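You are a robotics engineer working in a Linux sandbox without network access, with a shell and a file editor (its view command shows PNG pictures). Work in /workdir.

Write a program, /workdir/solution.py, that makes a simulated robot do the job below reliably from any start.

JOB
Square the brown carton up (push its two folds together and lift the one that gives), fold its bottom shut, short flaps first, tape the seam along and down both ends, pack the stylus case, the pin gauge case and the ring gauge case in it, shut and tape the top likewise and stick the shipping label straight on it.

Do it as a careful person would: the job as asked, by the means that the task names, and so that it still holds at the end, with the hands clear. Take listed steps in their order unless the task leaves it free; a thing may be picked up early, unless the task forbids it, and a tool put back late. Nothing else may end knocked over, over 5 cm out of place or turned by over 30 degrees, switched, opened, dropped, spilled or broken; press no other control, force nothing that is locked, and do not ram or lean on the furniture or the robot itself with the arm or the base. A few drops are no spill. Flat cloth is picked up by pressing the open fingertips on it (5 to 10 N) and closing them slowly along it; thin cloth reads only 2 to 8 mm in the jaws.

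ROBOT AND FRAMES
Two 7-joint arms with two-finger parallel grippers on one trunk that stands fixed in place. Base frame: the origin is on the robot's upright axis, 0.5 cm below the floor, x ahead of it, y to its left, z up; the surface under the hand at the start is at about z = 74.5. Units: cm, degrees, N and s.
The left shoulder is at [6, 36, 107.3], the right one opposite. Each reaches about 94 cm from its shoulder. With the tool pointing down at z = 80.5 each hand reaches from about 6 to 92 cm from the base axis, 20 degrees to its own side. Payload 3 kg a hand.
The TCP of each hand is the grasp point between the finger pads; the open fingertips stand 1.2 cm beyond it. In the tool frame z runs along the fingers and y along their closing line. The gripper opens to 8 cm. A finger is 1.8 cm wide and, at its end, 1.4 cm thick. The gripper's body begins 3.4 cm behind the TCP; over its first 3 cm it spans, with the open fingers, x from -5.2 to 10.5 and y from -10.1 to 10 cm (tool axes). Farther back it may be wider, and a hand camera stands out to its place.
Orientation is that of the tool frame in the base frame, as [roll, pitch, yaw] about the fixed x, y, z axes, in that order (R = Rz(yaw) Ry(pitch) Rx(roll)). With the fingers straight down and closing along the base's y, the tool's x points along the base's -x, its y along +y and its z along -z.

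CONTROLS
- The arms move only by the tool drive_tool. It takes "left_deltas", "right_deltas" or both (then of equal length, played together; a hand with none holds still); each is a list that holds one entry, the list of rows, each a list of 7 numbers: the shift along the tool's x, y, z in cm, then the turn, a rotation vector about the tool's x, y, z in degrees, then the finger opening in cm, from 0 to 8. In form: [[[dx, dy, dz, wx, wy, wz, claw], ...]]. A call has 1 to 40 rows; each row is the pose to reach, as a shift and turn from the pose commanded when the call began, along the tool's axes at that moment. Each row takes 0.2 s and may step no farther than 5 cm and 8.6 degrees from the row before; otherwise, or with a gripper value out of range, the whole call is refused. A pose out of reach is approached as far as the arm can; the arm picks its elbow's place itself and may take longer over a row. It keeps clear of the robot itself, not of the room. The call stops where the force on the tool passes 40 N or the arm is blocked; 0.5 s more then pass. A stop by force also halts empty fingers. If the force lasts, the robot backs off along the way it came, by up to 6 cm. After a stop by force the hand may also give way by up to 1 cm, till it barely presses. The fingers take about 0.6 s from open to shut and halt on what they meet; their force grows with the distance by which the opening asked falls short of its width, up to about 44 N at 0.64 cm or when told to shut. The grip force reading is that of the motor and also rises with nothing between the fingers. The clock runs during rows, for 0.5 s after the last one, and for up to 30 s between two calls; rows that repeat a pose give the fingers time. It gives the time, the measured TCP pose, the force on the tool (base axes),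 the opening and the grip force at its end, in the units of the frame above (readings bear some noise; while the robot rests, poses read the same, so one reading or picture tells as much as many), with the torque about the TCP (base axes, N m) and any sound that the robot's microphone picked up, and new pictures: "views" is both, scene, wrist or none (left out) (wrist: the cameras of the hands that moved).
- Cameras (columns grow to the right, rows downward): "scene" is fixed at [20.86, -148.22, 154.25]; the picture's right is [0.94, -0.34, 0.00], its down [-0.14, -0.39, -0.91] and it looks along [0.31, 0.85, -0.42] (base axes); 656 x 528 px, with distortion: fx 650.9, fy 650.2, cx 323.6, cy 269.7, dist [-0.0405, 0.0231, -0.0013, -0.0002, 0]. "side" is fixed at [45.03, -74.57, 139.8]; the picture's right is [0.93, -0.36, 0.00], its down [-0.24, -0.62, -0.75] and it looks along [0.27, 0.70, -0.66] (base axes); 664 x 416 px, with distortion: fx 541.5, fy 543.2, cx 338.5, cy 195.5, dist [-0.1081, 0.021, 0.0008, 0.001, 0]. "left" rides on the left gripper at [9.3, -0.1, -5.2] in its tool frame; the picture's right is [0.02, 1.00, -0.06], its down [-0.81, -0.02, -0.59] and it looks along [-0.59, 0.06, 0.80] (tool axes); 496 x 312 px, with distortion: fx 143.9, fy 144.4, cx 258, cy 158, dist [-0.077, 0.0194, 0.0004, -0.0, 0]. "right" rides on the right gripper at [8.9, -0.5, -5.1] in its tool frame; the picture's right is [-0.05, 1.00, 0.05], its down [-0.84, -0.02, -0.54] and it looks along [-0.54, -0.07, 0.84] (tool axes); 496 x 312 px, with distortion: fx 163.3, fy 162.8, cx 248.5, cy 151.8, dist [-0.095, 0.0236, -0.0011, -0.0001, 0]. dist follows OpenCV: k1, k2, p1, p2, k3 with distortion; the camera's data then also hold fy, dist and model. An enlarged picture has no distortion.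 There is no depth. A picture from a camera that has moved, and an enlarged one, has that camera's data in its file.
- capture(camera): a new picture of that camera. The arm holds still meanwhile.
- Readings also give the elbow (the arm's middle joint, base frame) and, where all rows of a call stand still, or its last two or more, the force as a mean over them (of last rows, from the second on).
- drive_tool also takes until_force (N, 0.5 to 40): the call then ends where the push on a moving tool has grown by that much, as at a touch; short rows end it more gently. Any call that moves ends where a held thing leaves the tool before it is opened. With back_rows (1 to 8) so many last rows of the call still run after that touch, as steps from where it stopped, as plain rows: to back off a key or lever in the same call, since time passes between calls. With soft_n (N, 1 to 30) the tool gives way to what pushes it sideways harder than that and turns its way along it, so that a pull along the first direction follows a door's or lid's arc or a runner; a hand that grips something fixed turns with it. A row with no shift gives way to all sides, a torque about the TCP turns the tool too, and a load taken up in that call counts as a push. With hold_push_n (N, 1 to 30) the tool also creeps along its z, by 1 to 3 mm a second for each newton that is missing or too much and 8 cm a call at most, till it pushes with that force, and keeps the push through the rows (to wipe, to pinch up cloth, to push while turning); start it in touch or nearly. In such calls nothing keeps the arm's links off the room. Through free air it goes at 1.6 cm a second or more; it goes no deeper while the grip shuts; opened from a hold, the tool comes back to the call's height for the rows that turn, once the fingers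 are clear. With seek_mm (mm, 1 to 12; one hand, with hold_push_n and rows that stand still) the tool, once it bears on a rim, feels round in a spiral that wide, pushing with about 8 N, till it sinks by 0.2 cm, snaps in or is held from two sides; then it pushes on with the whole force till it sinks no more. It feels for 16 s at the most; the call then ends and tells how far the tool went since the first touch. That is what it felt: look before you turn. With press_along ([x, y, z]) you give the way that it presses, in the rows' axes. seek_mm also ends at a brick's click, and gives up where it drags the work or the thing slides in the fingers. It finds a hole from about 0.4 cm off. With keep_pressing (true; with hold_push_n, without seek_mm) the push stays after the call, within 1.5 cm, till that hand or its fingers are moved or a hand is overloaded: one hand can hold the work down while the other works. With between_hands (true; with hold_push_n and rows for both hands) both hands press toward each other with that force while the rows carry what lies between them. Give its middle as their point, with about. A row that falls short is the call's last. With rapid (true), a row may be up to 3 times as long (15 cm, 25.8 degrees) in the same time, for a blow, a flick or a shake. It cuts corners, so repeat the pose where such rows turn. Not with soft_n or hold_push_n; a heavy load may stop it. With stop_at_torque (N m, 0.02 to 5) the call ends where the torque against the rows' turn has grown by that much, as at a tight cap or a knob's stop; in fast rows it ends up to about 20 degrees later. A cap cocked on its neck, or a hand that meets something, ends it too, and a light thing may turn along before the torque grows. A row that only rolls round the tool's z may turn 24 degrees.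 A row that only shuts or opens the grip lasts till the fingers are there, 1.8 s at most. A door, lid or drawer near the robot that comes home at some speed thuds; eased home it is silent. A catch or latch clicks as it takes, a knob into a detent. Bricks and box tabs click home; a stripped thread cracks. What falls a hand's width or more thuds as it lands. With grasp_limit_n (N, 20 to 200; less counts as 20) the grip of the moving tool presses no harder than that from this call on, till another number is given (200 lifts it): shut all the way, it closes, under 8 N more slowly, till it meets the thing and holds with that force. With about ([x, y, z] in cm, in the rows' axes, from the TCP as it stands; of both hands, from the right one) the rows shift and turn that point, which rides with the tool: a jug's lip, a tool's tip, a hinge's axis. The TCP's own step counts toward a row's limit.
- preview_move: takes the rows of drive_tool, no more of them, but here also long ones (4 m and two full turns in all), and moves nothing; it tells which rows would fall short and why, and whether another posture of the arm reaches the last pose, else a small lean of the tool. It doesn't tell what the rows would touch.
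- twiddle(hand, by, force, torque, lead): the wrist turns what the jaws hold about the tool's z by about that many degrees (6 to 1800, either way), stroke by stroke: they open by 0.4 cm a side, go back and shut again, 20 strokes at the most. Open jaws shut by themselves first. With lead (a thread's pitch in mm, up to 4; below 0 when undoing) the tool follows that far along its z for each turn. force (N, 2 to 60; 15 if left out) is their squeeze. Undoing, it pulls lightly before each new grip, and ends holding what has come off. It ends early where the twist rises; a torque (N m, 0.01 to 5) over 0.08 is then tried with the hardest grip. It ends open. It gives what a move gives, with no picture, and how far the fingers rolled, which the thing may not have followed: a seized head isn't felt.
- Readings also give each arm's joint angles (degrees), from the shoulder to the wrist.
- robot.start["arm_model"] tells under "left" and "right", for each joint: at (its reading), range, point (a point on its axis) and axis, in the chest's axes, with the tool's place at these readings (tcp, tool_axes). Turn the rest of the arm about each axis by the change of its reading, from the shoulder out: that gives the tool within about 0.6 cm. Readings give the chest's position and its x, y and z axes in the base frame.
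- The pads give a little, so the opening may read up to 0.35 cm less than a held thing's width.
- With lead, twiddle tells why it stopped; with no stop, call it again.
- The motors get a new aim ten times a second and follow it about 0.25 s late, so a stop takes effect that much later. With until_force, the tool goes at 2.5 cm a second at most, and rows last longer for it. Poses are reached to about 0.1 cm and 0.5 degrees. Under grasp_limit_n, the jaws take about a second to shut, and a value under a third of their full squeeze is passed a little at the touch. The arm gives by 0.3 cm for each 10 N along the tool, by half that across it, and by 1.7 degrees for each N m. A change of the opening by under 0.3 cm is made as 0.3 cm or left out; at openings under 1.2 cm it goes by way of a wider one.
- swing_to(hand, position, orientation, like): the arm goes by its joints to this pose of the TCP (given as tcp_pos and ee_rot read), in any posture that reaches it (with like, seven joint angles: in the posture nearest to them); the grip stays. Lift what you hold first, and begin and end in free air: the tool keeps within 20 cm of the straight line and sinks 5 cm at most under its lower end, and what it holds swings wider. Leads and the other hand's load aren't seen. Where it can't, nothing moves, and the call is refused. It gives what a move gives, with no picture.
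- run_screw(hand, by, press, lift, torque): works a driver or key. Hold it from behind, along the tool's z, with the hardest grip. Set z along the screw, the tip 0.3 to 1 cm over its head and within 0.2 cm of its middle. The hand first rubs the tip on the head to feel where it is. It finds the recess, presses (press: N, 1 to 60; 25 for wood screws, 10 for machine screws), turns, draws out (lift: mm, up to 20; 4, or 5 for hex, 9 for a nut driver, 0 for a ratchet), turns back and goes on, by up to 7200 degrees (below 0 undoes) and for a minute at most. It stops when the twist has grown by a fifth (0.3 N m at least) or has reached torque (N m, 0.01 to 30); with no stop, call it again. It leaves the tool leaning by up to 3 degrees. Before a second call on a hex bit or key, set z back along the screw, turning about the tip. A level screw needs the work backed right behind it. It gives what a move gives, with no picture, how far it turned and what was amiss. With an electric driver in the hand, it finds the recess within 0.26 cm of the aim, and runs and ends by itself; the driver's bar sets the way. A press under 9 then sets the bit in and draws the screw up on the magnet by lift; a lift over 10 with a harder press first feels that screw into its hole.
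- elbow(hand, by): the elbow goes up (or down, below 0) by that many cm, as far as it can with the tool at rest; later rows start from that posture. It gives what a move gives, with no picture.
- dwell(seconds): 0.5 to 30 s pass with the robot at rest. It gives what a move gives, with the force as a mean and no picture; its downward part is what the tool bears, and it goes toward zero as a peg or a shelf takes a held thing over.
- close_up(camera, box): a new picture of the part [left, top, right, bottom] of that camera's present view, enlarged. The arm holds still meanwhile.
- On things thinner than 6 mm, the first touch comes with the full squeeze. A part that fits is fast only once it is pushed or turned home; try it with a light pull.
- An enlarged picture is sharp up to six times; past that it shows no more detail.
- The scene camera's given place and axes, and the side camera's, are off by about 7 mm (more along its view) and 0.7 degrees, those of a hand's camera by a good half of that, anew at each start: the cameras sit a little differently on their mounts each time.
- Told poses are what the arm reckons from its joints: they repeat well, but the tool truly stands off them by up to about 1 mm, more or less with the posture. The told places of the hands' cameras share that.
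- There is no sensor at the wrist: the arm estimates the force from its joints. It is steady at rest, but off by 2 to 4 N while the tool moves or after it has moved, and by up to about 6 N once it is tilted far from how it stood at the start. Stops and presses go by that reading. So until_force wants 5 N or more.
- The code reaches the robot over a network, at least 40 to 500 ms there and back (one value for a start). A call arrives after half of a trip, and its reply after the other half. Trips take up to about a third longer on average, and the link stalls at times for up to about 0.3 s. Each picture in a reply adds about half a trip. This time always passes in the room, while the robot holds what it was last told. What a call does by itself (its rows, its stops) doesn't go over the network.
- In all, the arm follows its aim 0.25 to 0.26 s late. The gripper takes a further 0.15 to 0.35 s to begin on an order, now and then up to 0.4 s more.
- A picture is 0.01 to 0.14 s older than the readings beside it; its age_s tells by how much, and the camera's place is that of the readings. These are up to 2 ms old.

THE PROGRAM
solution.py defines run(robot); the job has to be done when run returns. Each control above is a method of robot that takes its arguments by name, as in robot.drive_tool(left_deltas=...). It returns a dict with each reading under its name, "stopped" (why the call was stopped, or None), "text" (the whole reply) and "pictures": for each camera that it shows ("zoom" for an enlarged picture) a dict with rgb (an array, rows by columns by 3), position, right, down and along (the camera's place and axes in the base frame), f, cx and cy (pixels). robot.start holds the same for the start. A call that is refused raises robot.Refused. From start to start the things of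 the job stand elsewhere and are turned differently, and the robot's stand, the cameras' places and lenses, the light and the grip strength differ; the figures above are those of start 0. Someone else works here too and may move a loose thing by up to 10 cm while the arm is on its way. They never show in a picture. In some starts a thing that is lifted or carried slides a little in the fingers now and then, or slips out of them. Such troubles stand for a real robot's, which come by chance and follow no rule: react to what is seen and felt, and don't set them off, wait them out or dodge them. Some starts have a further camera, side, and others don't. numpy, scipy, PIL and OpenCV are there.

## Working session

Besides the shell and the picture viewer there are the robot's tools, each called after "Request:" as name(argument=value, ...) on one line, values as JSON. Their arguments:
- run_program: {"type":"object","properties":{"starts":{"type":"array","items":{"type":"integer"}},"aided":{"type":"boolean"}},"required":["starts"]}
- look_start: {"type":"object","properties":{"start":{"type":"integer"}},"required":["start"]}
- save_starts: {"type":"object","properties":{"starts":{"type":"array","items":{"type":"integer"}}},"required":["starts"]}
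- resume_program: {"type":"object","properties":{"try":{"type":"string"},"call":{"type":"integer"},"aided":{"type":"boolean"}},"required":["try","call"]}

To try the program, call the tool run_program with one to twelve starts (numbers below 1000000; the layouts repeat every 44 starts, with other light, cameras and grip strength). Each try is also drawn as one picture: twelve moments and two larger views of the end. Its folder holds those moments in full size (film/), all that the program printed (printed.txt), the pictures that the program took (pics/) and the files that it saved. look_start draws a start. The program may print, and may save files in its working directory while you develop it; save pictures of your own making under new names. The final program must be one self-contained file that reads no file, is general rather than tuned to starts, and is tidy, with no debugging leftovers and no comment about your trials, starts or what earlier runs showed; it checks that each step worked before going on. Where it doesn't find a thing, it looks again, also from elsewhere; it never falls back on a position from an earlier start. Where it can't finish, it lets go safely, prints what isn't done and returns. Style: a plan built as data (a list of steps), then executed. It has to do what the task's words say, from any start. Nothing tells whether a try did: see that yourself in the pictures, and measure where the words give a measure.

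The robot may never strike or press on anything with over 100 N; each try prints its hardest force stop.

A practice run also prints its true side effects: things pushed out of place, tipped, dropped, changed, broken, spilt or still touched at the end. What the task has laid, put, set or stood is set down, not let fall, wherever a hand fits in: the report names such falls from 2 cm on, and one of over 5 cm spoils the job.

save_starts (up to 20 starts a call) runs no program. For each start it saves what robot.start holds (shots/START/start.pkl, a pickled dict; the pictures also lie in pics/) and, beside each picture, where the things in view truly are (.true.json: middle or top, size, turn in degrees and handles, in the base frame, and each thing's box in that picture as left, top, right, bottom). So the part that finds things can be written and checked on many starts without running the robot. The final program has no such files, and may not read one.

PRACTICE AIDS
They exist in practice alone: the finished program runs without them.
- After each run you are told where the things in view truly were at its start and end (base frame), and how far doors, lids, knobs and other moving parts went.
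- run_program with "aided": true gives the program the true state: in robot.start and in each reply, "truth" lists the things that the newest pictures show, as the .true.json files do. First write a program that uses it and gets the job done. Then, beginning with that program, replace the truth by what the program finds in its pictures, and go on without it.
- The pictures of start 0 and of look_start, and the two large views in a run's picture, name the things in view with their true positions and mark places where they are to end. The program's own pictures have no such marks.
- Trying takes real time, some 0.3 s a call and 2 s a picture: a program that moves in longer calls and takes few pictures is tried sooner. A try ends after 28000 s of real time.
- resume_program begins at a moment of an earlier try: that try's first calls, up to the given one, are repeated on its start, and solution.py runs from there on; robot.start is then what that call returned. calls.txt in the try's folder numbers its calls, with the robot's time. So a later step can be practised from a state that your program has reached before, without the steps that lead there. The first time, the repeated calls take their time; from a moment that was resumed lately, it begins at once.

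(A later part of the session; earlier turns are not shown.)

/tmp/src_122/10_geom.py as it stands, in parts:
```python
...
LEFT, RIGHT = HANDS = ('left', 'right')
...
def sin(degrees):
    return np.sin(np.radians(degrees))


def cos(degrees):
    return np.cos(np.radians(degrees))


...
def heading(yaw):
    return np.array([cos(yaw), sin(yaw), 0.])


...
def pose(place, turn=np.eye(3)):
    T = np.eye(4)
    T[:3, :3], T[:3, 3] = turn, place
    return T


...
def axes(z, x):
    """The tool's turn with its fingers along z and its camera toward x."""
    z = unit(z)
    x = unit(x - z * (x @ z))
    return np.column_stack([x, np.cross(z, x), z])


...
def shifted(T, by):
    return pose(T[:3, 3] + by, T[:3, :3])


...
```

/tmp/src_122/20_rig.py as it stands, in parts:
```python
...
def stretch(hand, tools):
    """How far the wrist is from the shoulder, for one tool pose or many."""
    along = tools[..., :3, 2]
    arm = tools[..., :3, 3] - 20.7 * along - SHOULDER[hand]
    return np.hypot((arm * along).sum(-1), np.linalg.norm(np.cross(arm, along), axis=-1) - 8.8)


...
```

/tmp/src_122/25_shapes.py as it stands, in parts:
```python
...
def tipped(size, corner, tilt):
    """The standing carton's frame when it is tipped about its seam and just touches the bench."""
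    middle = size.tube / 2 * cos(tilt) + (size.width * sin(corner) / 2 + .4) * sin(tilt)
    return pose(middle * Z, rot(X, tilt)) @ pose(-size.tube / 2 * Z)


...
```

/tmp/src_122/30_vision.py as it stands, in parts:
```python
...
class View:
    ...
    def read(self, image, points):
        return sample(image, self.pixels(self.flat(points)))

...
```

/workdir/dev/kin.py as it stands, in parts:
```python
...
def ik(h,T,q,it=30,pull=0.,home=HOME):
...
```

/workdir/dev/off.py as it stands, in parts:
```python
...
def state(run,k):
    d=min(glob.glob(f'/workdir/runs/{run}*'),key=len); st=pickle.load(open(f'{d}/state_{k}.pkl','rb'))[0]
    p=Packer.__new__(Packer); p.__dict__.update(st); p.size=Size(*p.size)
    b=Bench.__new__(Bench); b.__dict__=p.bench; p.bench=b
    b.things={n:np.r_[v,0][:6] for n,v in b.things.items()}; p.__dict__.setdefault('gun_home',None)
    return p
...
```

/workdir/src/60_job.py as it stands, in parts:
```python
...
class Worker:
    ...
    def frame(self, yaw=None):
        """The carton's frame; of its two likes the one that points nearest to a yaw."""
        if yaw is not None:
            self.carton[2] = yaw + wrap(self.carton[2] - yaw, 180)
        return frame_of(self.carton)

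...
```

```bash
cd /workdir && cat src/60_job.py
```

```text
# ---------------------------------------------------------------- looking, travelling and carrying

def twist(hand, T):
    """By how many degrees a pose turns the wrist farther than is easy."""
    arm = bearing(T[:3, 3] - SHOULDER[hand])
    return max(abs(wrap(SIDE[hand] * (bearing(np.cross(T[:3, 1], Z)) - arm) + 30)) - 110, 0)


def underway(A, B, share):
    """A pose between two others that never turns the hand through facing backward."""
    a, b = (cv2.Rodrigues(T[:3, :3] @ down(0).T)[0] for T in (A, B))
    return pose(A[:3, 3] + share * (B[:3, 3] - A[:3, 3]), cv2.Rodrigues(a + share * (b - a))[0] @ down(0))


def likely(name, known, matches, scale=50):
    """Matches of a thing, marked down by how far they are from where it was."""
    return [(score - min(change(name, known, values) / scale, .25), values) for score, values in matches]


class Load(namedtuple('Load', 'name grasp values')):
    """A thing in a hand, with the hand's pose in the thing's frame and the values with which it lay."""

    def bodies(self):
        return [apply(inverse(self.grasp), body) for body in KINDS[self.name].bulk(np.r_[0, 0, 0, 0, self.values[4:]])]


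class Worker:
    """Knows the bench and the carton, and moves the hands and the things about between them."""

    def __init__(self, robot):
        self.rig = Rig(robot)
        self.bench = self.size = self.carton = None
        self.state, self.rim = 'flat', 0
        self.held, self.lost, self.gun_home = {}, [], None

    def shape(self, state):
        return flat_carton if state == 'flat' else open_carton(self.size, self.rim, state == 'lying')

    def bodies(self):
        return self.shape(self.state)(self.carton)

    def frame(self, yaw=None):
        """The carton's frame; of its two likes the one that points nearest to a yaw."""
        if yaw is not None:
            self.carton[2] = yaw + wrap(self.carton[2] - yaw, 180)
        return frame_of(self.carton)

    def way_to(self, hand, station):
        """A way for a hand and its load over the top of everything on the bench."""
        ceiling = max(np.concatenate(self.bodies())[:, 2].max(), self.carton[3] + 8) + 3 + 2.5 * (hand in self.held)
        start, (goal, opening) = self.rig.aim[hand], station
        points = np.concatenate([hand_points(8)] + (self.held[hand].bodies() if hand in self.held else []))

        def raised(T, longest):
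            return within(hand, shifted(T, max(ceiling - apply(T, points)[:, 2].min(), 0) * Z), longest)
        A, B = raised(start, 69), raised(goal, 69)
        return [A] + [(raised(underway(A, B, k / 4), 66), opening) for k in (1, 2, 3)] + [B, goal]

    def low_way(self, hand, station):
        """A way that only just clears what stands on the bench. The gun is too heavy to be carried over the work."""
        points = np.r_[hand_points(8), skin(self.held[hand].bodies())]
        way = np.array([within(hand, underway(self.rig.aim[hand], station[0], share), 68) for share in np.linspace(0, 1, 11)])
        swept = spread(way, points)
        tops = np.maximum(self.bench.heights(self.others(GUN), 2), self.bench.z)[cells(swept)]
        lifts = ndimage.maximum_filter((tops + 5.5 - swept[..., 2]).max(1).clip(0), 3)
        return [within(hand, shifted(T, lift * Z), 69) for T, lift in zip(way, lifts)] + [station]

    def travel(self, goals):
        """Take hands to their stations. An arm that can't follow in a line, or gets wound up, goes by its joints."""
        rig, pace = self.rig, (14, 30) if self.held else (20, 42)
        ways = {hand: self.way_to(hand, goal) for hand, goal in goals.items() if max(apart(rig.aim[hand], goal[0])) > .5}

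        def unwind(hand):
            high = within(hand, shifted(ways[hand][-2], 13 * Z), 64)
            with suppress(OutOfReach):
                rig.move({hand: within(hand, shifted(rig.aim[hand], (high - rig.aim[hand])[2, 3] * Z), 69)}, *pace)
            rig.swing(hand, high)
        try:
            if ways:
                heavy = [hand for hand, load in self.held.items() if load.name == GUN]
                rig.move({hand: self.low_way(hand, goals[hand]) if hand in heavy else way for hand, way in ways.items()}, *pace)
            hands = [hand for hand in ways if rig.winding(hand)[0] > 125]
            for hand in hands:
                with suppress(Refusal):
                    unwind(hand)
        except OutOfReach:
            hands = sorted(ways, key=lambda hand: -goals[hand][0][2, 3])
            for hand in hands:
                self.travel({hand: goals[hand]}) if len(hands) > 1 else unwind(hand)
        for hand in hands:
            if max(apart(rig.aim[hand], goals[hand][0])) > .5:
                rig.move({hand: [(ways[hand][-2], goals[hand][1]), ways[hand][-1]]}, *pace)
        if any(np.linalg.norm(rig.force(hand)) > 20 for hand in ways):
            raise Failed('a hand has met something on its way')

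    def lookout(self, hand, aside=0):
        """Where a hand waits and watches the carton."""
        x, y, _, z = self.carton[:4]
        place = [max(x - 18, 38), y + SIDE[hand] * (28 + aside), z + 40]
        return pose(place, rot(Z, -35 * SIDE[hand]) @ rot(Y, -16) @ down(0)), 0

    def reach(self, hand, goal, opening, route=()):
        """Take one hand to a pose, while the other keeps out of its way and clear of a route of the carton."""
        other = OTHER[hand]
        across = [goal[1, 3]] + [frame[1, 3] + 6 * SIDE[other] for frame in route]
        aside = max(0, *(SIDE[other] * (y - self.carton[1]) + 4 for y in across))
        self.travel({hand: (goal, opening), other: self.lookout(other, aside)})

    def rest(self):
        self.travel({hand: self.lookout(hand) for hand in HANDS})
        for hand in HANDS:
            if self.rig.winding(hand).max() > 75:
                self.rig.swing(hand, self.rig.aim[hand])

    def watch(self, slack=(0, 0, 0), states=()):
        """Step back and see how the carton and the things stand now.

        Slack is for the carton's corners and flaps, and states are others that it may have got into."""
        def match(state):
            _, start = search(self.shape(state), self.carton, 'card', views, radius, range(-turn, turn + 1, 6), cell=1)
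            return *fit(self.shape(state), start, (3, 3, 15, 0, *slack), 'card', views, (3, 2, 1.4, 1, .6, .4)), state
        for back, radius, turn, enough in ((0, 12, 36, .5), (1, 20, 36, .45), (1.5, 32, 90, .37)):
            self.rest()
            if back:
                self.rig.move({hand: shifted(self.rig.aim[hand], np.multiply([-3, 4 * SIDE[hand], 7], back)) for hand in HANDS})
            views = [self.rig.look(hand) for hand in HANDS]
            support, values, state = strongest(map(match, (self.state, *states)))
            self.report('carton', support, values, self.shape(state), views)
            if support > enough:
                self.carton, self.state = values, state
                return self.review(views)
        raise Failed('the carton does not stand as it should')

    def report(self, *_):
        pass

    def without(self, views, name):
        """The views with the carton and all things but one left out."""
        things = self.bench.things
        others = self.bodies() + self.bench.bulk(set(things) - {name, FEEDER}) + KINDS[FEEDER].shape(things[FEEDER])
        return [view.without(others) for view in views]

    def review(self, views):
        """Follow the loose things that are no longer where they were."""
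        for name in set(self.bench.things) - {FEEDER}:
            kind, values = KINDS[name], self.bench.things[name]
            clear = [view for view in self.without(views, name) if view.read(view.clear, skin(kind.shape(values))).mean() > .9]
            if clear:
                here, there = (find_near(kind, values, clear, radius) for radius in (1, 13))
                if there[0] > max(here[0] + .15, .45):
                    self.bench.things[name] = there[1]
                    self.report(name + ' moved', *there, kind.shape, clear)

    def sight(self, hand, name):
        """Look at a thing from a hand near it, and tell how far it is from lying as it did."""
        kind, known = KINDS[name], self.bench.things[name]
        view, = self.without([self.rig.look(hand)], name)
        matches = [find_near(kind, known, [view], 2), *find_fallen(kind, known, [view.without(self.bench.leaflet)], 16)]
        score, values = self.identify(name, likely(name, known, matches), [hand])
        if score < 1:
            self.seek(name)
            return np.inf
        values[2] = known[2] + wrap(values[2] - known[2], symmetry_of(kind, values))
        self.bench.things[name] = values
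        return change(name, known, values)

    def seek(self, name):
        """Search the whole bench for a thing, and tell whether it is clearly seen."""
        kind, known, views = KINDS[name], self.bench.things[name], self.without(self.overview(), name)
        matches = find_anywhere(kind, views, self.carton, True) + find_fallen(kind, known, views, 26)
        score, self.bench.things[name] = self.identify(name, likely(name, known, matches, 300), hidden=self.bodies())
        return score > 1.1

    def overview(self):
        """Pictures of the whole bench from both hands, the near part first."""
        views = []
        for pitch in (-8, 18):
            stations = {hand: (pose([38, 24 * SIDE[hand] - 4, 119], rot(Z, yaw) @ rot(Y, -pitch) @ down(0)), 0)
                        for hand, yaw in ((LEFT, -20), (RIGHT, 0))}
            self.rig.move(stations) if views or self.carton is None else self.travel(stations)
            views += [self.rig.look(hand) for hand in HANDS]
        return views

    def identify(self, name, matches, hands=HANDS, hidden=()):
        """Pick a thing out of its matches: the best ones are refined in enlarged pictures, which add to their scores."""
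        def examine(score, values):
            self.report(name, score, values, kind.shape, [])
            colour = kind.colours[int(values[5])]
            views = [self.rig.look(hand, np.concatenate(kind.shape(values))).without(hidden) for hand in hands]
            support, values = strongest(fit(kind.shape, start, [1, 1, 10, 0, .05], colour, views, (1, .6, .4, .3))
                                        for start in (values, search(kind.shape, values, colour, views, 3, range(-12, 13, 4))[1]))
            self.report(name, support, values, kind.shape, views)
            return score + support, values
        kind, matches = KINDS[name], sorted(matches, key=lambda match: -match[0])
        rivals = [(score, values) for k, (score, values) in enumerate(matches)
                  if score > matches[0][0] - .25 and all(change(name, better, values) > 2 for _, better in matches[:k])]
        best = strongest(examine(*rival) for rival in rivals[:5])
        self.report(name + ' found', *best, None, [])
        return best

    # ------------------------------------------------------------ loose things

    def others(self, name):
        return self.bench.leaflet + self.bodies() + self.bench.bulk(set(self.bench.things) - {name})

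    def hindrance(self, hand, tools, opening, name):
        """What speaks against each of some poses of a hand at a thing."""
        tools, bodies = np.array(tools), self.others(name)
        wrists = tools[:, None, :3, 3] - 20.7 * tools[:, None, :3, 2]
        forearms = wrists + np.linspace(.1, .4, 8)[:, None] * (SHOULDER[hand] + 11 * Z - wrists) - 9 * Z
        points = np.concatenate([spread(tools, hand_points(opening)), forearms], 1)
        return (30 * self.bench.crowding(bodies, points, (0, 1, 2)) ** 3 + 30 * (points[..., 2].min(1) < self.bench.z + .2)
                + strain(hand, tools[:, None], 27, 67) ** 3 / 2 + np.array([twist(hand, T) for T in tools]) / 4)

    def grasps(self, name, by=(0, 0)):
        """Ways to take a thing, shifted or not, as (cost, hand, grasp in its frame, opening), the best first."""
        values = self.bench.things[name] + [*by, 0, 0, 0, 0]
        if name == GUN:
            tool = frame_of(values)[None] @ gun_grasp()
            cost = self.hindrance(RIGHT, tool, 6, name)[0] + 6 * strain(RIGHT, tool, 0, 66) + 99 * values[5]
            return [(cost, RIGHT, gun_grasp(), 6)]
        length, width, height = measures(name, values)
        forms = list(product(range(0, 360, symmetry_of(KINDS[name], values)), range(-45, 21, 5), (0, -12, 12), (-.22, 0, .22)))
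        grasps = [level(0, 0, height - .45 + abs(roll) / 30, yaw) @ pose(share * length * X, rot(X, roll) @ rot(Y, -pitch) @ down(0))
                  for yaw, pitch, roll, share in forms]
        awkward = np.array([abs(pitch) / 20 + abs(roll) / 4 + 3 * (share + .22) for _, pitch, roll, share in forms])
        found = []
        for hand, opening in product(HANDS, (min(width + 3, 8), width + 1.4)):
            costs = self.hindrance(hand, frame_of(values) @ grasps, opening, name) + awkward + (opening < width + 2)
            found += [(cost + (hand == RIGHT), hand, grasp, opening) for cost, grasp in zip(costs, grasps)]
        return sorted(found, key=lambda way: way[0])

    def take(self, name):
        """Pick a thing up. Gives the hand."""
        rig = self.rig
        for hand, load in self.held.items():
            if load.name == name:
                return hand
        for _ in range(8):
            cost, hand, grasp, opening = self.grasps(name)[0]
            if cost > 11:
                self.free_up(name)
                continue
            goal = frame_of(self.bench.things[name]) @ grasp
            self.reach(hand, within(hand, shifted(goal @ pose(-4 * Z), (11 if name == GUN else 5) * Z), 69), 8)
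            if self.sight(hand, name) > 1.5:
                continue
            values = self.bench.things[name]
            goal = frame_of(values) @ grasp
            rig.move({hand: [(goal @ pose(-4 * Z), opening)] * 3}, 8)
            if not rig.move({hand: goal}, 6, until_force=12):
                widths = np.array([measures(name, np.r_[values[:5], over])[1] for over in (0, 1)])
                if abs(rig.clasp(hand, measures(name, values)[1]) / widths - 1).min() < .22:
                    self.held[hand] = Load(name, grasp, self.bench.things.pop(name))
                    if name == GUN and self.gun_home is None:
                        self.gun_home = values
                    rig.move({hand: shifted(goal @ pose(-2 * Z), 4 * Z)}, 8)
                    return hand
                rig.grip(hand, opening)
            rig.move({hand: goal @ pose(-5 * Z)})
        raise Failed(f'the {name} could not be picked up')

    def set_down(self, hand, values):
        """Put what a hand holds on the bench."""
        rig, (name, grasp, _) = self.rig, self.held[hand]
        if grasp[0, 2] > .9:
            values = self.lay_over()
        else:
            goal = frame_of(values) @ grasp
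            self.reach(hand, shifted(goal, 3 * Z), 0)
            rig.move({hand: shifted(goal, -.15 * Z)}, 2.5, until_force=8)
        rig.grip(hand, min(rig.opening(hand) + 3, 8))
        del self.held[hand]
        self.bench.things[name] = values.copy()
        rig.move({hand: rig.aim[hand] @ pose(-6 * Z)})

    def butt_hold(self, by=(0, 0)):
        """The best way to take the gun, shifted or not, by its handle's end."""
        values = self.bench.things[GUN] + [*by, 0, 0, 0, 0]
        forms = np.array(list(product((0, 180), range(-35, 36, 5), range(-24, 25, 6) if self.gun_home is None else [0])))
        holds = [pose(BUTT + abs(roll) / 30 * Z, rot(X, roll) @ rot(Y, -pitch) @ down(back + 180 * values[5]))
                 for back, pitch, roll in forms]
        tools = frame_of(values) @ holds
        costs = (self.hindrance(RIGHT, tools, 6, GUN) + abs(forms) @ [.03, .03, .15]
                 + 30 * self.bench.crowding(KINDS[GUN].bulk(values)[1:], spread(tools, hand_points(6)), (1,)))
        return costs.min(), RIGHT, holds[costs.argmin()], 6

    def far_holds(self, name):
        """Ways to drag a thing: with the shut fingertips on its top, or the gun by its handle's end."""
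        values = self.bench.things[name]
        length, width, height = measures(name, values)
        frame, tops = frame_of(values), [(3 * abs(share), [share * (length - width), 0, height]) for share in (0, -.4, .4)]
        if name == GUN:
            tops = [(10, [*KINDS[GUN].bulk(np.r_[0, 0, 0, 0, values[4:]])[1].mean(0)[:2] * [.95, .7], 5.8])]
            yield self.butt_hold()
        for hand, (cost, top) in product(HANDS, tops):
            point = apply(frame, top)
            yaw = bearing(point - SHOULDER[hand])
            forms = list(product((0, -30, 30, -60, 60, 90), range(-10, 41, 5)))
            tools = [touching(rot(Z, yaw - SIDE[hand] * turn) @ rot(Y, -pitch) @ down(0), point, -Z) for turn, pitch in forms]
            costs = self.hindrance(hand, tools, 0, name) + np.abs(forms).sum(1) / 30 + cost
            yield costs.min(), hand, inverse(frame) @ tools[costs.argmin()], 0

    def free_up(self, name):
        """Bring a thing that no hand can pick up to where one can."""
        values, fallen = self.bench.things[name], name == GUN and self.gun_home is not None
        _, hand, hold, opening = min(self.far_holds(name), key=lambda way: way[0])
        above = shifted(frame_of(values) @ hold @ pose(-5 * Z), (14 if name == GUN else 6) * Z)
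        if fallen:
            above = eyeing(apply(frame_of(values), 8 * X), bearing(values[[0, 1, 3]] - SHOULDER[hand]), 15, 38)
        self.reach(hand, within(hand, above, 69 - 3 * fallen), 8)
        if self.sight(hand, name) > 1.5 + fallen:
            return
        if values[5] in (ROLL_UP, ROLL_DOWN):
            self.tip_gun(hand)
        elif fallen and opening:
            self.right_gun(hold)
        else:
            self.draw_near(name, hand, hold, opening)

    def tip_gun(self, hand):
        """Push the gun that stands on edge over onto its plate, in a rising stroke that keeps it from sliding."""
        values = self.bench.things[GUN]
        frame, push = frame_of(values), heading(values[2] + (90 if values[5] == ROLL_UP else -90))
        turn = rot(np.cross(push, Z), 12) @ down(wrap(values[2] + 90, 180))
        way = [touching(turn, apply(frame, [11.8, 0, 10 + .55 * by]) + by * push, push) for by in (-6.5, 4.5)]
        self.reach(hand, way[0], 2)
        self.rig.move({hand: [way[1], shifted(way[1], 4 * Z)]}, 5)
        values[:2], values[5] = values[:2] + 7 * push[:2], UPRIGHT

    def right_gun(self, hold):
        """Lift the fallen gun by its handle's end, so that it swings down in a light grip, and lay it back right side up."""
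        rig, values = self.rig, self.bench.things[GUN]
        goal, yaw = frame_of(values) @ hold, bearing(np.cross(hold[:3, 1], Z))
        self.reach(RIGHT, goal @ pose(-4 * Z), 6)
        if rig.move({RIGHT: goal}, 6, until_force=12) or rig.clasp(RIGHT, measures(GUN, values)[1], grasp_limit_n=20) < 1:
            raise Failed('the tape gun is not between the fingers')
        hanging = pose(BUTT, rot(Y, -90) @ down(yaw + 180 * values[5]))
        self.held[RIGHT] = Load(GUN, hanging, self.bench.things.pop(GUN))
        rig.move({RIGHT: [within(RIGHT, frame_of(values) @ pose([along, 0, up], down(yaw)), 65) for along, up in ((0, 18), (9, 33))]}, 8)
        rig.grip(RIGHT, 0, grasp_limit_n=200)
        self.set_down(RIGHT, self.gun_home)

    def lay_over(self):
        """Let the hanging gun down on a free spot, its head first. Gives the values with which it comes to lie."""
        bench, turn = self.bench, rot(Y, 90) @ self.held[RIGHT].grasp[:3, :3]
        way = [shifted(lay_gun(turn, 75), 3 * Z)] + [lay_gun(turn, slope) for slope in range(70, -1, -5)]
        spots = np.array([upright_at(*spot, bench.z) for spot in product(range(42, 72, 4), range(-72, -20, 4), range(-60, 121, 20))])
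        frames = np.array([frame_of(values) for values in spots])
        points = spread(frames, np.concatenate(GUN_PARTS) * [1.3, 1, 0])
        costs = (sum(self.hindrance(RIGHT, frames @ T, 6, GUN) for T in (way[0], way[7], way[-1], gun_grasp()))
                 + 20 * bench.crowding(self.others(GUN), points, (2, 5, 9)) + bench.clutter[cells(points)].sum(1)
                 + bench.overhang(points - 12 * bench.edge[0]) + np.linalg.norm((spots - self.gun_home)[:, :3] / [20, 20, 60], axis=1))
        way = list(frames[costs.argmin()] @ way)
        self.reach(RIGHT, way[0], 0)
        self.rig.move({RIGHT: way}, 6)
        return spots[costs.argmin()]

    def draw_near(self, name, hand, hold, opening):
        """Drag a thing to where it is easier to take, which is mostly toward the robot."""
        rig, bench, values = self.rig, self.bench, self.bench.things[name]
        goal, fallen = frame_of(values) @ hold, name == GUN and not opening
        turns, lengths = (range(-180, 180, 20), (8, 14, 22)) if fallen else (range(-80, 81, 20), [14 if opening else 9])
        points = np.r_[lowest(skin(KINDS[name].bulk(values))), sweep([(goal, 0)])]

        def cost(by):
            ways = self.grasps(name, by[:2])[:1] + ([self.butt_hold(by[:2])] if fallen else [])
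            return (min(15, *(way[0] for way in ways)) / 10 + bench.overhang(points + by) / 10
                    + bench.crowding(self.others(name), np.linspace(points, points + by, 6)[1:], (0, 0, 1, 3)).sum()
                    + strain(hand, shifted(goal, by)[None], 24, 67) / 3
                    + np.linalg.norm(values[:2] + by[:2] - (self.gun_home if fallen else SHOULDER[hand])[:2]) / 100)
        pull = min((-length * heading(bearing(goal[:3, 3] - SHOULDER[hand]) + turn) for turn, length in product(turns, lengths)), key=cost)
        if fallen:
            self.reach(hand, shifted(goal, 4 * Z), 0)
        if opening:
            rig.move({hand: [(goal @ pose(-4 * Z), opening), goal]}, 6)
            rig.clasp(hand, measures(name, values)[1])
        else:
            rig.move({hand: [(shifted(goal, 2 * Z), 0)] * 3}, 7)
            rig.shift(hand, -3 * Z, .7, until_force=6)
            rig.shift(hand, (-.2 - .15 * fallen) * Z)
        rig.shift(hand, pull, 5)
        rig.grip(hand, opening)
        rig.shift(hand, 4 * Z)
        values[:2] += pull[:2]

    def set_aside(self, name, swept):
        """Put a case down where the work doesn't sweep."""
        hand = self.take(name)
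        start = self.held[hand].values
        places, room = self.bench.free_places(swept, self.bodies() + self.bench.bulk(self.bench.cases()))
        costs = np.linalg.norm(places - [52, 26 * SIDE[hand], self.bench.z], axis=1) / 8 - room
        options = [(costs[k], np.r_[places[k, :2], start[2] + turn, start[3:]])
                   for k in np.argsort(costs)[:60] for turn in range(-90, 91, 30)] + [(20, start)]
        tools = [frame_of(values) @ self.held[hand].grasp for _, values in options]
        costs = (self.hindrance(hand, tools, 8, name) + [cost for cost, _ in options]
                 + [abs(bearing(np.cross(T[:3, 1], Z))) / 60 for T in tools])
        self.set_down(hand, options[costs.argmin()][1])

    # ------------------------------------------------------------ the carton's place

    def settle(self, needs, slack=(0, 0, 0)):
        """Bring the carton to a spot with room for the next stage, setting aside cases that are in the way."""
        flat = self.state == 'flat'
        for _ in range(8):
            start = self.carton[:3].copy()
            goal, swept = self.bench.spot(needs, start, 360 if flat else 180)
            there = np.allclose(goal, start)
            self.report('spot', self.bench.cost, goal, None, [])
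            if not there:
                footing = lowest(apply(inverse(self.frame()), skin(self.bodies()))) * [1, 1, 0]
                route, crossed = self.bench.route(start, goal, footing)
                swept = np.r_[swept, crossed]
            cases = self.bench.in_the_way(swept)
            if cases:
                self.set_aside(min(cases, key=lambda name: self.grasps(name)[0][0]), swept)
            elif there:
                return
            else:
                (self.drag if flat or self.carton[6] > 75 else self.lead)(route)
                self.carton[:3] = goal
            self.watch(slack)
        raise Failed('no room could be made for the carton')

    def best_hold(self, holds, route):
        """The hand and the hold on the carton that follow a route most easily."""
        def cost(choice):
            hand, hold = choice
            tools = np.array([self.frame()] + route) @ hold
            return (self.hindrance(hand, tools, 8, None).max() + strain(hand, tools, 27, 55) / 10
                    + max(abs(bearing(np.cross(T[:3, 1], Z))) for T in tools) / 90)
        return min(product(HANDS, holds), key=cost)

    def drag(self, route):
        """Slide the flat or the shut carton along, with the open fingertips pressed on its middle.

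        It only follows a turn while it slides, so it is turned in small circles."""
        rig, top = self.rig, (self.rim or .8 + .035 * self.size.width) + FINGERTIP
        hand, hold = self.best_hold([pose(top * Z, down(yaw)) for yaw in range(0, 360, 20)], route)
        self.reach(hand, shifted(self.frame() @ hold, 1.5 * Z), 8, route)
        rig.move({hand: shifted(self.frame() @ hold, -.45 * Z)}, 2)
        frames = [blend(A, B, share) for A, B in zip([self.frame()] + route, route)
                  for share in np.linspace(0, 1, int(apart(A, B)[1] / 2.5) + 2)[1:]]
        frames = [shifted(frame, heading(22 * apart(self.frame(), frame)[1]) - X) for frame in frames] + route[-1:]
        rig.move({hand: [shifted(frame @ hold, -.45 * Z) for frame in frames]}, 7, 25)
        rig.shift(hand, 4 * Z)

    def lead(self, route):
        """Slide the standing carton along by one of its long flaps."""
        rig, size = self.rig, self.size
        aside = (size.width / 2 + .2) * sin(self.carton[4]) - (size.flap - 1.2) * sin(self.carton[6])
        holds = [pose([0, side * aside, self.rim + size.flap - 1.2], down(yaw)) for side in (1, -1) for yaw in (0, 180)]
        hand, hold = self.best_hold(holds, route)
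        self.reach(hand, shifted(self.frame() @ hold, 4 * Z), 4, route)
        rig.move({hand: self.frame() @ hold}, 6)
        if not .15 < rig.grip(hand, 0) < .9:
            raise Failed('the flap is not between the fingers')
        rig.move({hand: [shifted(frame @ hold, .5 * Z) for frame in [self.frame()] + route] + [route[-1] @ hold]}, 7, 25)
        rig.grip(hand, 4)
        rig.shift(hand, 5 * Z)
```

```bash
cd /workdir && cat src/50_bench.py; cat dev/kin.py; cat build.py
```

```text
# ---------------------------------------------------------------- room on the bench

def cells(points):
    return tuple(np.clip(np.int32(points[..., k] - AREA[0, 0, k] + .5), 0, AREA.shape[k] - 1) for k in (0, 1))


def lowest(points):
    """The lowest of the points over each patch of ground."""
    points = points[np.argsort(points[:, 2])]
    return points[np.unique(np.floor(points[:, :2] / 1.5), axis=0, return_index=True)[1]]


def sweep(stations):
    return np.concatenate([apply(T, hand_points(opening)) for T, opening in stations])


def strain(hand, tools, shortest, longest):
    """By how much the worst of some poses is too near to the shoulder or too far from it."""
    lengths = stretch(hand, tools)
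    return np.maximum(np.maximum(shortest - lengths, lengths - longest), 0).max(-1)


class Bench:
    """What stands where on the bench, and where there is room to work."""

    def __init__(self, z, edge, leaflet, clutter, things):
        self.z, self.edge, self.clutter, self.things = z, edge, clutter, things
        frame, half = leaflet
        self.leaflet = [apply(frame, block((0, 4), (-half, half), (k - 1.5, k))) for k in np.arange(1.5, 29, 1.5)]
        self.clutter &= self.heights(self.bulk(things), 6) <= z

    def bulk(self, names):
        return [body for name in names for body in KINDS[name].bulk(self.things[name])]

    def fixtures(self):
        return self.leaflet + self.bulk(name for name in self.things if name not in CASES)

    def cases(self):
        return [name for name in CASES if name in self.things]

    def heights(self, bodies, margin):
        """How high the bodies reach within a margin of each cm of the area."""
        tops = np.zeros(AREA.shape[:2], np.float32)
        for body in sorted(bodies, key=lambda body: body[:, 2].max()):
            hull = cv2.convexHull(np.int32((body - AREA[0, 0])[:, 1::-1] * 16))
            cv2.fillConvexPoly(tops, hull, float(body[:, 2].max()), shift=4)
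        return cv2.dilate(tops, cv2.getStructuringElement(cv2.MORPH_ELLIPSE, (2 * margin + 1,) * 2))

    def crowding(self, bodies, points, margins=(1, 2, 4)):
        """For each set of points, the share of the margins round the bodies that it enters."""
        at = cells(points)
        return np.mean([(self.heights(bodies, m)[at] + m / 2 > points[..., 2]).any(-1) for m in margins], 0)

    def overhang(self, points):
        return np.maximum(self.edge[1] - points @ self.edge[0], 0).max(-1)

    def trouble(self, points, room):
        """What it costs to sweep each set of points: fixtures must stay clear, cases in the room have to be set aside."""
        return (40 * self.crowding(self.fixtures(), points) ** 3
                + sum(4 * self.crowding(self.bulk([name]), room, (2, 2, 2, 4)) for name in self.cases()))

    def in_the_way(self, points):
        return [name for name in self.cases() if self.crowding(self.bulk([name]), points, (2,))]

    def spot(self, needs, present, symmetry):
        """The best (x, y, yaw) for a stage of the work, and the points that the stage sweeps there."""
        spots = needs.spots.copy()
        frames = np.array([level(x, y, self.z, yaw) for x, y, yaw in spots])
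        costs = (((spots[:, 2] - spots[:, 2].mean()) / 25) ** 2 + ((spots[:, 1] + 10) / 20) ** 2
                 + 4 * self.overhang(spread(frames, needs.footing)))
        spots[:, 2] = present[2] + wrap(spots[:, 2] - present[2], symmetry)
        effort = np.linalg.norm((spots - present) / [1, 1, 5], axis=1)
        spots[effort < 1.6] = present
        costs += .08 * effort + (effort >= 1.6)
        for hand, stations in needs.stations.items():
            costs += strain(hand, frames[:, None] @ np.array([T for T, _ in stations]), *needs.reach) ** 2 / 2
        points = lowest(np.r_[needs.swept, sweep(needs.stations[LEFT] + needs.stations[RIGHT])])
        few, room = np.argsort(costs)[:1500], np.r_[points, needs.room]
        costs = costs[few] + self.trouble(spread(frames[few], points), spread(frames[few], room))
        x, y, yaw = best = spots[few[costs.argmin()]]
        self.cost = costs.min()  # dev
        return best, apply(level(x, y, self.z, yaw), room)

    def route(self, start, goal, footing):
        """Frames that slide a footing from one (x, y, yaw) to another, if need be turning it on a third spot."""
        def steps(*stops):
            return np.concatenate([np.linspace(a, b, 9)[1:] for a, b in zip(stops, stops[1:])])
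        routes = [steps(*np.linspace(start, goal, 4))]
        for via in (start + goal)[:2] / 2 + block(range(-15, 16, 3), range(-18, 19, 3), (0,))[:, :2]:
            routes.append(steps(start, np.r_[via, start[2]], np.r_[via, goal[2]], goal))
        routes = np.array(routes)
        frames = np.array([[level(x, y, self.z, yaw) for x, y, yaw in route] for route in routes])
        points = spread(frames[:, 1:], footing).reshape(len(routes), -1, 3)
        costs = (.1 * np.linalg.norm(np.diff(routes[..., :2], axis=1), axis=2).sum(1) + self.trouble(points, points)
                 + 40 * (self.heights(self.fixtures(), 0)[cells(points)] > self.z).sum(1) ** .5
                 + 4 * self.overhang(frames[..., :3, 3] - 9 * self.edge[0]))
        return list(frames[costs.argmin()]), points[costs.argmin()]

    def free_places(self, swept, bodies):
        """Places for a case on bare bench or mat, clear of swept points and bodies, each with its room."""
        taken = self.clutter | (self.heights(self.fixtures() + bodies, 2) > 0) | (AREA @ self.edge[0] < self.edge[1])
        low = np.zeros_like(taken)
        low[cells(swept[swept[:, 2] < self.z + 7])] = True
        room, distance = ndimage.distance_transform_edt(~taken), ndimage.distance_transform_edt(~low)
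        free = ((room >= 7) & (distance >= 10))[::2, ::2]
        return AREA[::2, ::2][free] + self.z * Z, (np.minimum(room, 10) + np.minimum(distance, 24) / 3)[::2, ::2][free]
import numpy as np
from scipy.spatial.transform import Rotation as Rot
LO=np.array([-164,-99,-164,6,-164,-33,-209.]); HI=np.array([164,99,164,174,164,179,119.])
SH={'left':np.array([6,36,107.3]),'right':np.array([6,-36,107.3])}
SG={'right':np.ones(7),'left':np.array([-1,1,-1,1,-1,1,-1.])}
HOME=np.array([0,0,0,120,0,60,0.])
OFF=np.array([[0,0,0],[0,0,0],[0,0,31.6],[8.25,0,0],[-8.25,0,38.4],[0,0,0],[-8.8,0,0]],float)
def chain(h,q):
    p=SH[h].copy();R=np.eye(3);P=[];A=[];Rs=[]
    sg=SG[h]
    for i,a in enumerate(np.radians(q)*sg):
        p=p+R@OFF[i];c,s=np.cos(a),np.sin(a)
        R=R@(np.array([[c,0,s],[0,1,0],[-s,0,c]]) if i%2 else np.array([[c,-s,0],[s,c,0],[0,0,1]]))
        P.append(p);A.append(sg[i]*R[:,1 if i%2 else 2]);Rs.append(R)
    T=np.eye(4);T[:3,:3]=R;T[:3,3]=p+20.7*R[:,2]
    return T,np.array(P),np.array(A),Rs
def ik(h,T,q,it=30,pull=0.,home=HOME):
    q=np.array(q,float)
    for k in range(it):
        F,P,A,_=chain(h,q)
        e=np.r_[(T[:3,3]-F[:3,3])/30,Rot.from_matrix(T[:3,:3]@F[:3,:3].T).as_rotvec()]
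        J=np.vstack([np.cross(A,F[:3,3]-P).T/30,A.T])
        Ji=J.T@np.linalg.inv(J@J.T+1e-3*np.eye(6))
        d=np.degrees(Ji@e)
        if pull and k<it-6:
            gq=(home-q)*np.array([1,1,1,.3,.5,.3,.1])+2*np.maximum(0,LO+25-q)-2*np.maximum(0,q-HI+25)
            d+=pull*(np.eye(7)-Ji@J)@gq
        elif np.linalg.norm(e)<1e-3: break
        q=np.clip(q+d*min(1,20/(np.abs(d).max()+1e-9)),LO,HI)
    return q,np.linalg.norm(e)*30
def margin(q): return np.minimum(q-LO,HI-q).min()
def follow(h,Ts,q=HOME,pull=.1,show=True):
    from lib0 import blend,gap
    A=chain(h,q)[0]
    for B in Ts:
        d,a=gap(A,B);n=max(1,int(max(d/5,a/10)));worst=0;m=999
        for k in range(n):
            q,e=ik(h,blend(A,B,(k+1)/n),q,12,pull);worst=max(worst,e);m=min(m,margin(q))
        A=B;P=chain(h,q)[1]
        if show: print(h,'q',q.round(0),'err %.1f margin %.0f'%(worst,m),'elbow',P[3].round(0),'wrist',P[5].round(0))
    return q
#!/usr/bin/env python3
"""build.py final | [from=RUN:STEP] [last=N] [go] [keep]"""
import sys, glob, base64, pickle, py_compile
src = ''.join(open(f).read() for f in sorted(glob.glob('/workdir/src/*.py')))
opt = dict((a.split('=') + [1])[:2] for a in sys.argv[1:])
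if 'final' in opt:
    src = src.replace("    def report(self, *_):\n        pass\n\n", "")
    src = ''.join(l for l in src.splitlines(True) if 'self.report(' not in l and '# dev' not in l)
else:
    state, first = '', 0
    if 'from' in opt:
        r, first = opt['from'].split(':'); d = min(glob.glob(f'/workdir/runs/{r}*'), key=len); raw = open(f'{d}/state_{first}.pkl', 'rb').read()
        state = base64.b64encode(raw).decode(); print('resume', d, 'call', pickle.loads(raw)[-1])
    src += f"\nSTATE={state!r}\nFIRST={first};LAST={opt.get('last', 99)};STOP={'go' not in opt};KEEP={'keep' in opt}\n" + open('/workdir/dev/dbg.py').read() + open('/workdir/dev/dbg2.py').read()
open('/workdir/solution.py', 'w').write(src); py_compile.compile('/workdir/solution.py', doraise=True)
```

```bash
cd /workdir && cat dev/off.py | head -60; ls runs | tail -24; ./build.py go
```

```text
import sys,glob,json,pickle,time
sys.path.insert(0,'/workdir/dev')
from PIL import Image
import u
for f in sorted(glob.glob('/workdir/src/*.py')): exec(compile(open(f).read(),f,'exec'))
np.set_printoptions(precision=2,suppress=True,linewidth=200)
def start_view(i,h):
    s=pickle.load(open(f'/workdir/shots/{i}/start.pkl','rb'))
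    T=pose(s[h+'_tcp_pos'],Rotation.from_euler('xyz',s[h+'_ee_rot'],degrees=True).as_matrix())
    v=View(s['pictures'][h],T,8,{'mount':np.zeros(6)})
    v.balance(block(range(40,85),range(-70,20),(74,)))
    return v
def draw(v,bodies,im=None,col=(0,255,0),k=1):
    im=cv2.resize(np.uint8(v.picture['rgb']*(.6+.4*v.clear[...,None])),None,fx=k,fy=k,interpolation=cv2.INTER_CUBIC) if im is None else im
    if bodies:
        a,b,s,n=outline(bodies,v);c=np.concatenate(bodies)
        for p in v.pixels(v.flat(c[a]+s*(c[b]-c[a]))):
            if abs(p).max()<5000: cv2.circle(im,tuple(int(x) for x in (p+.5)*k),1,col,-1)
    return im
def crop(v,im,P,k,size=160):
    p=(v.pixels(v.flat(P))+.5)*k;c=(p.min(0)+p.max(0))/2;r=np.ptp(p,axis=0).max()*.7
    s=size/2/r
    return cv2.warpAffine(im,np.array([[s,0,size/2-s*c[0]],[0,s,size/2-s*c[1]]]),(size,size))
def sheet(ims,cols,f='/tmp/m.png'):
    h=max(i.shape[0] for i in ims);w=max(i.shape[1] for i in ims)
    out=np.zeros((h*((len(ims)-1)//cols+1),w*cols,3),np.uint8)
    for n,i in enumerate(ims):
        if i.ndim==2: i=np.dstack([i]*3)
        out[n//cols*h:n//cols*h+i.shape[0],n%cols*w:n%cols*w+i.shape[1]]=i
    Image.fromarray(out).save(f)
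def rep(f):
    what,state,size,rim,prior,values,vs,truth=pickle.load(open(f,'rb')); views=[]
    for pic,tool,clear,eye in vs:
        v=View(pic,tool,0,eye); v.clear=np.float32(clear); views.append(v)
    return dict(what=what,state=state,size=size and Size(*size),rim=rim,prior=prior,values=values,views=views,truth=truth)
def state(run,k):
    d=min(glob.glob(f'/workdir/runs/{run}*'),key=len); st=pickle.load(open(f'{d}/state_{k}.pkl','rb'))[0]
    p=Packer.__new__(Packer); p.__dict__.update(st); p.size=Size(*p.size)
    b=Bench.__new__(Bench); b.__dict__=p.bench; p.bench=b
    b.things={n:np.r_[v,0][:6] for n,v in b.things.items()}; p.__dict__.setdefault('gun_home',None)
    return p
def views_of(d,numbers,opening=0):
    """Views from a run's pics by the numbers in their file names."""
    st=pickle.load(open(d+'/state_2.pkl','rb')); eyes=st[3]; out=[]
    if d not in MOUNTS:
        MOUNTS[d]={}
        vs=pickle.load(open(sorted(glob.glob(d+'/rep_*_carton.pkl'))[0],'rb'))[6]
        for h,(p,T,_,_) in ((RIGHT,vs[0]),(LEFT,vs[-1])): MOUNTS[d][h]=inverse(pose(p['position'],np.column_stack([p[k] for k in ('right','down','along')])))@T
    for n in numbers:
        f,=glob.glob(f'{d}/pics/{n:03d}_*.png'); p=json.load(open(f[:-3]+'json')); p={k:np.array(v) if isinstance(v,list) else v for k,v in p.items()}
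        p['rgb']=np.array(Image.open(f).convert('RGB')); C=pose(p['position'],np.column_stack([p[k] for k in ('right','down','along')]))
        h=f.split('_')[-1][:-4]; h=h if h in HANDS else RIGHT
        out.append(View(p,C@MOUNTS[d][h],opening,eyes[h]))
    return out
MOUNTS={}
def survey_views(d):
    import re,os
    fs=sorted(f for f in os.listdir(d+'/pics') if f.endswith('.png'))
    ns=[(int(f.split('_')[0]),f.split('_')[1][:-4]) for f in fs]; ns=sorted(n for n in ns if n[0]>0)
    groups=[[n for n,_ in ns[i:i+4]] for i in range(len(ns)-4) if [k for _,k in ns[i:i+5]]==['left','right','left','right','zoom']]
120_start19
120_start20
120_start22
120_start24
121_start27
121_start28
121_start29
121_start30
121_start31
121_start32
121_start33
121_start34
121_start35
121_start36
122_start37
122_start38
122_start39
122_start44
122_start59
122_start61
122_start62
122_start63
122_start64
122_start80
```

```bash
cd /workdir && cat > /tmp/k1.py <<'E'
exec(open('/workdir/dev/off.py').read())
import kin,os
def tube(size,corner,tilt,lift,alpha,along=5.2):
    across = heading(max(corner, 62))
    pinch = pose((size.length / 2 + .2 / sin(corner)) * X + (size.width / 2 - along) * heading(corner) + (size.tube - 1.1) * Z,
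                 axes(-Z*sin(alpha) - across*cos(alpha), -across+Z))
    return shifted(tipped(size, corner, tilt) @ pinch, lift * Z)
for d in sorted(glob.glob('/workdir/runs/12[02]_*')+glob.glob('/workdir/runs/117_*')):
    if not os.path.exists(d+'/state_4.pkl'): continue
    p=state(d.split('/')[-1],4); f=p.frame(); s=''
    for alpha in (45,35,25):
        T=f@tube(p.size,p.carton[4],90,0,alpha)@pose(-4*Z); E=f@tube(p.size,66,0,3.5,alpha)
        q,e=kin.ik(RIGHT,T,kin.HOME,80,.1)
        s+=f'| {alpha}: {stretch(RIGHT,T):.0f} {stretch(RIGHT,E):.0f} e{e:.1f} {q.round(0).astype(int)[[0,2,3,4,5]]}'
    print(d[-11:],p.carton[[0,1,2,4]].round(0),s)
E
python3 /tmp/k1.py | sed 's/  */ /g'
```

```text
/117_start1 [ 60. -4. -122. 74.] | 45: 33 51 e0.0 [-54 112 152 5 -1]| 35: 33 52 e22.4 [ 11 29 144 -95 34]| 25: 33 53 e17.3 [ 21 13 144 -88 19]
117_start10 [ 56. -2. 265. 65.] | 45: 26 60 e18.1 [ 59 -10 168 24 -33]| 35: 26 62 e10.7 [ 32 7 166 13 -33]| 25: 26 63 e0.0 [ 43 -7 143 163 7]
117_start11 [ 59. -6. 262. 65.] | 45: 26 60 e17.9 [ 52 -9 168 22 -33]| 35: 26 62 e9.9 [ 26 7 167 12 -33]| 25: 26 63 e0.0 [ 38 -7 143 159 7]
117_start12 [ 60. -10. 262. 65.] | 45: 26 61 e22.3 [ 34 -4 172 11 -33]| 35: 26 63 e12.4 [ 11 10 169 1 -33]| 25: 26 65 e0.0 [ 24 1 146 148 11]
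/117_start3 [ 59. -5. 248. 57.] | 45: 26 54 e9.3 [ 87 -25 160 46 -33]| 35: 26 56 e9.1 [ 57 -4 163 36 -33]| 25: 26 57 e3.7 [ 31 12 164 23 -33]
/117_start4 [ 62. -10. 243. 68.] | 45: 28 54 e0.0 [-64 114 163 -1 -27]| 35: 28 56 e4.7 [ 51 -3 158 47 -33]| 25: 28 57 e0.0 [ 29 12 159 38 -31]
/117_start5 [ 58. 0. -89. 66.] | 45: 28 65 e16.1 [ 41 0 165 16 -33]| 35: 28 67 e6.2 [ 22 12 163 7 -33]| 25: 29 69 e0.0 [ 36 1 140 142 4]
/117_start6 [ 62. -21. -93. 57.] | 45: 26 64 e0.0 [ 4 -2 155 152 35]| 35: 27 67 e0.0 [ 5 -1 151 134 26]| 25: 28 69 e0.0 [ 3 1 149 109 23]
/117_start8 [ 61. -9. -98. 60.] | 45: 26 62 e20.8 [ 35 -2 170 13 -33]| 35: 26 64 e14.3 [ 147 -120 167 22 -33]| 25: 26 66 e0.0 [ 23 4 145 147 10]
/117_start9 [ 63. -11. -93. 66.] | 45: 27 66 e19.2 [ 8 8 170 -1 -33]| 35: 26 68 e0.0 [ 18 0 147 158 16]| 25: 27 70 e0.0 [ 15 6 146 125 11]
120_start13 [ 62. -8. -91. 57.] | 45: 28 66 e23.6 [ 138 -120 169 14 -33]| 35: 27 69 e0.0 [ 20 2 147 158 20]| 25: 28 71 e0.0 [ 17 7 145 128 15]
120_start14 [ 58. -4. -79. 66.] | 45: 26 68 e0.0 [ 15 9 152 163 26]| 35: 26 70 e0.0 [ 16 10 148 142 16]| 25: 28 72 e0.0 [ 15 13 148 108 13]
120_start15 [ 62. -16. -95. 53.] | 45: 28 63 e2.4 [ 13 -2 153 164 35]| 35: 28 66 e0.0 [ 14 -2 148 151 24]| 25: 29 68 e0.0 [ 11 2 146 125 19]
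120_start16 [ 60. -6. -86. 66.] | 45: 26 66 e19.3 [ 138 -117 169 16 -33]| 35: 26 68 e0.0 [ 18 5 147 153 14]| 25: 27 70 e0.0 [ 16 11 147 117 10]
120_start17 [ 63. -14. -93. 65.] | 45: 26 66 e20.2 [ 126 -116 170 13 -33]| 35: 26 68 e0.0 [ 13 2 149 150 18]| 25: 27 70 e0.0 [ 11 6 148 118 14]
120_start18 [ 62. -17. -97. 55.] | 45: 25 64 e22.5 [ 119 -116 174 11 -33]| 35: 24 66 e0.0 [ 8 4 154 150 22]| 25: 25 68 e0.0 [ 8 5 152 122 17]
120_start19 [ 56. 0. -85. 67.] | 45: 26 64 e16.7 [ 36 4 168 13 -33]| 35: 26 66 e6.0 [ 19 14 166 3 -33]| 25: 27 68 e0.0 [ 30 8 143 138 4]
120_start20 [ 63. -10. -109. 65.] | 45: 26 60 e13.1 [ 61 -16 164 33 -33]| 35: 26 62 e7.5 [ 32 4 165 24 -33]| 25: 27 63 e0.0 [ 15 12 165 7 -31]
120_start22 [ 60. -10. -92. 71.] | 45: 28 63 e18.2 [ 27 0 167 9 -33]| 35: 27 65 e7.0 [ 11 9 164 1 -33]| 25: 28 67 e0.0 [ 29 -2 141 138 5]
120_start24 [ 62. -14. -91. 65.] | 45: 27 66 e20.4 [ 126 -117 170 13 -33]| 35: 26 68 e0.0 [ 14 1 149 149 19]| 25: 27 70 e0.0 [ 12 6 148 119 14]
122_start37 [ 60. -8. -110. 66.] | 45: 25 57 e11.5 [ 75 -21 164 40 -33]| 35: 25 58 e8.2 [ 44 1 165 32 -33]| 25: 25 60 e0.5 [ 22 14 166 18 -33]
122_start38 [ 51. 2. -86. 65.] | 45: 25 60 e21.2 [ 51 -2 172 17 -33]| 35: 25 62 e11.9 [ 27 13 170 6 -33]| 25: 25 63 e0.0 [ 34 6 146 155 9]
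122_start39 [ 61. -16. -88. 56.] | 45: 26 65 e0.0 [ 6 0 155 152 36]| 35: 26 68 e0.0 [ 6 1 151 134 27]| 25: 28 70 e0.0 [ 5 3 150 109 23]
122_start44 [ 62. -16. -88. 66.] | 45: 27 66 e0.0 [ 8 0 152 155 30]| 35: 27 69 e0.0 [ 8 1 148 135 21]| 25: 29 71 e0.0 [ 7 5 148 106 17]
122_start59 [ 61. -16. -99. 54.] | 45: 27 61 e27.9 [ 129 -121 173 12 -33]| 35: 26 63 e0.0 [ 15 -1 151 161 24]| 25: 27 65 e0.0 [ 14 2 148 136 17]
122_start61 [ 62. -14. -92. 65.] | 45: 26 66 e19.7 [ 125 -116 170 13 -33]| 35: 26 68 e0.0 [ 12 3 149 149 18]| 25: 27 70 e0.0 [ 11 7 148 117 14]
122_start62 [ 54. 2. -80. 65.] | 45: 26 65 e22.1 [ 155 -119 172 19 -33]| 35: 25 67 e0.0 [ 24 10 148 164 15]| 25: 26 69 e0.0 [ 23 15 147 129 9]
122_start63 [ 55. -0. -86. 66.] | 45: 26 63 e18.4 [ 35 4 170 12 -33]| 35: 26 65 e10.6 [ 152 -116 166 25 -33]| 25: 27 67 e0.0 [ 27 10 145 139 6]
122_start64 [ 63. -11. -109. 67.] | 45: 26 60 e12.1 [ 61 -15 164 36 -33]| 35: 26 62 e6.2 [ 32 5 164 28 -33]| 25: 26 63 e0.0 [ 16 12 165 11 -28]
122_start80 [ 68. -11. -98. 66.] | 45: 33 68 e14.1 [ 23 0 156 8 -33]| 35: 33 71 e0.0 [ 42 -21 134 162 13]| 25: 34 72 e0.0 [ 26 -2 133 127 7]
```

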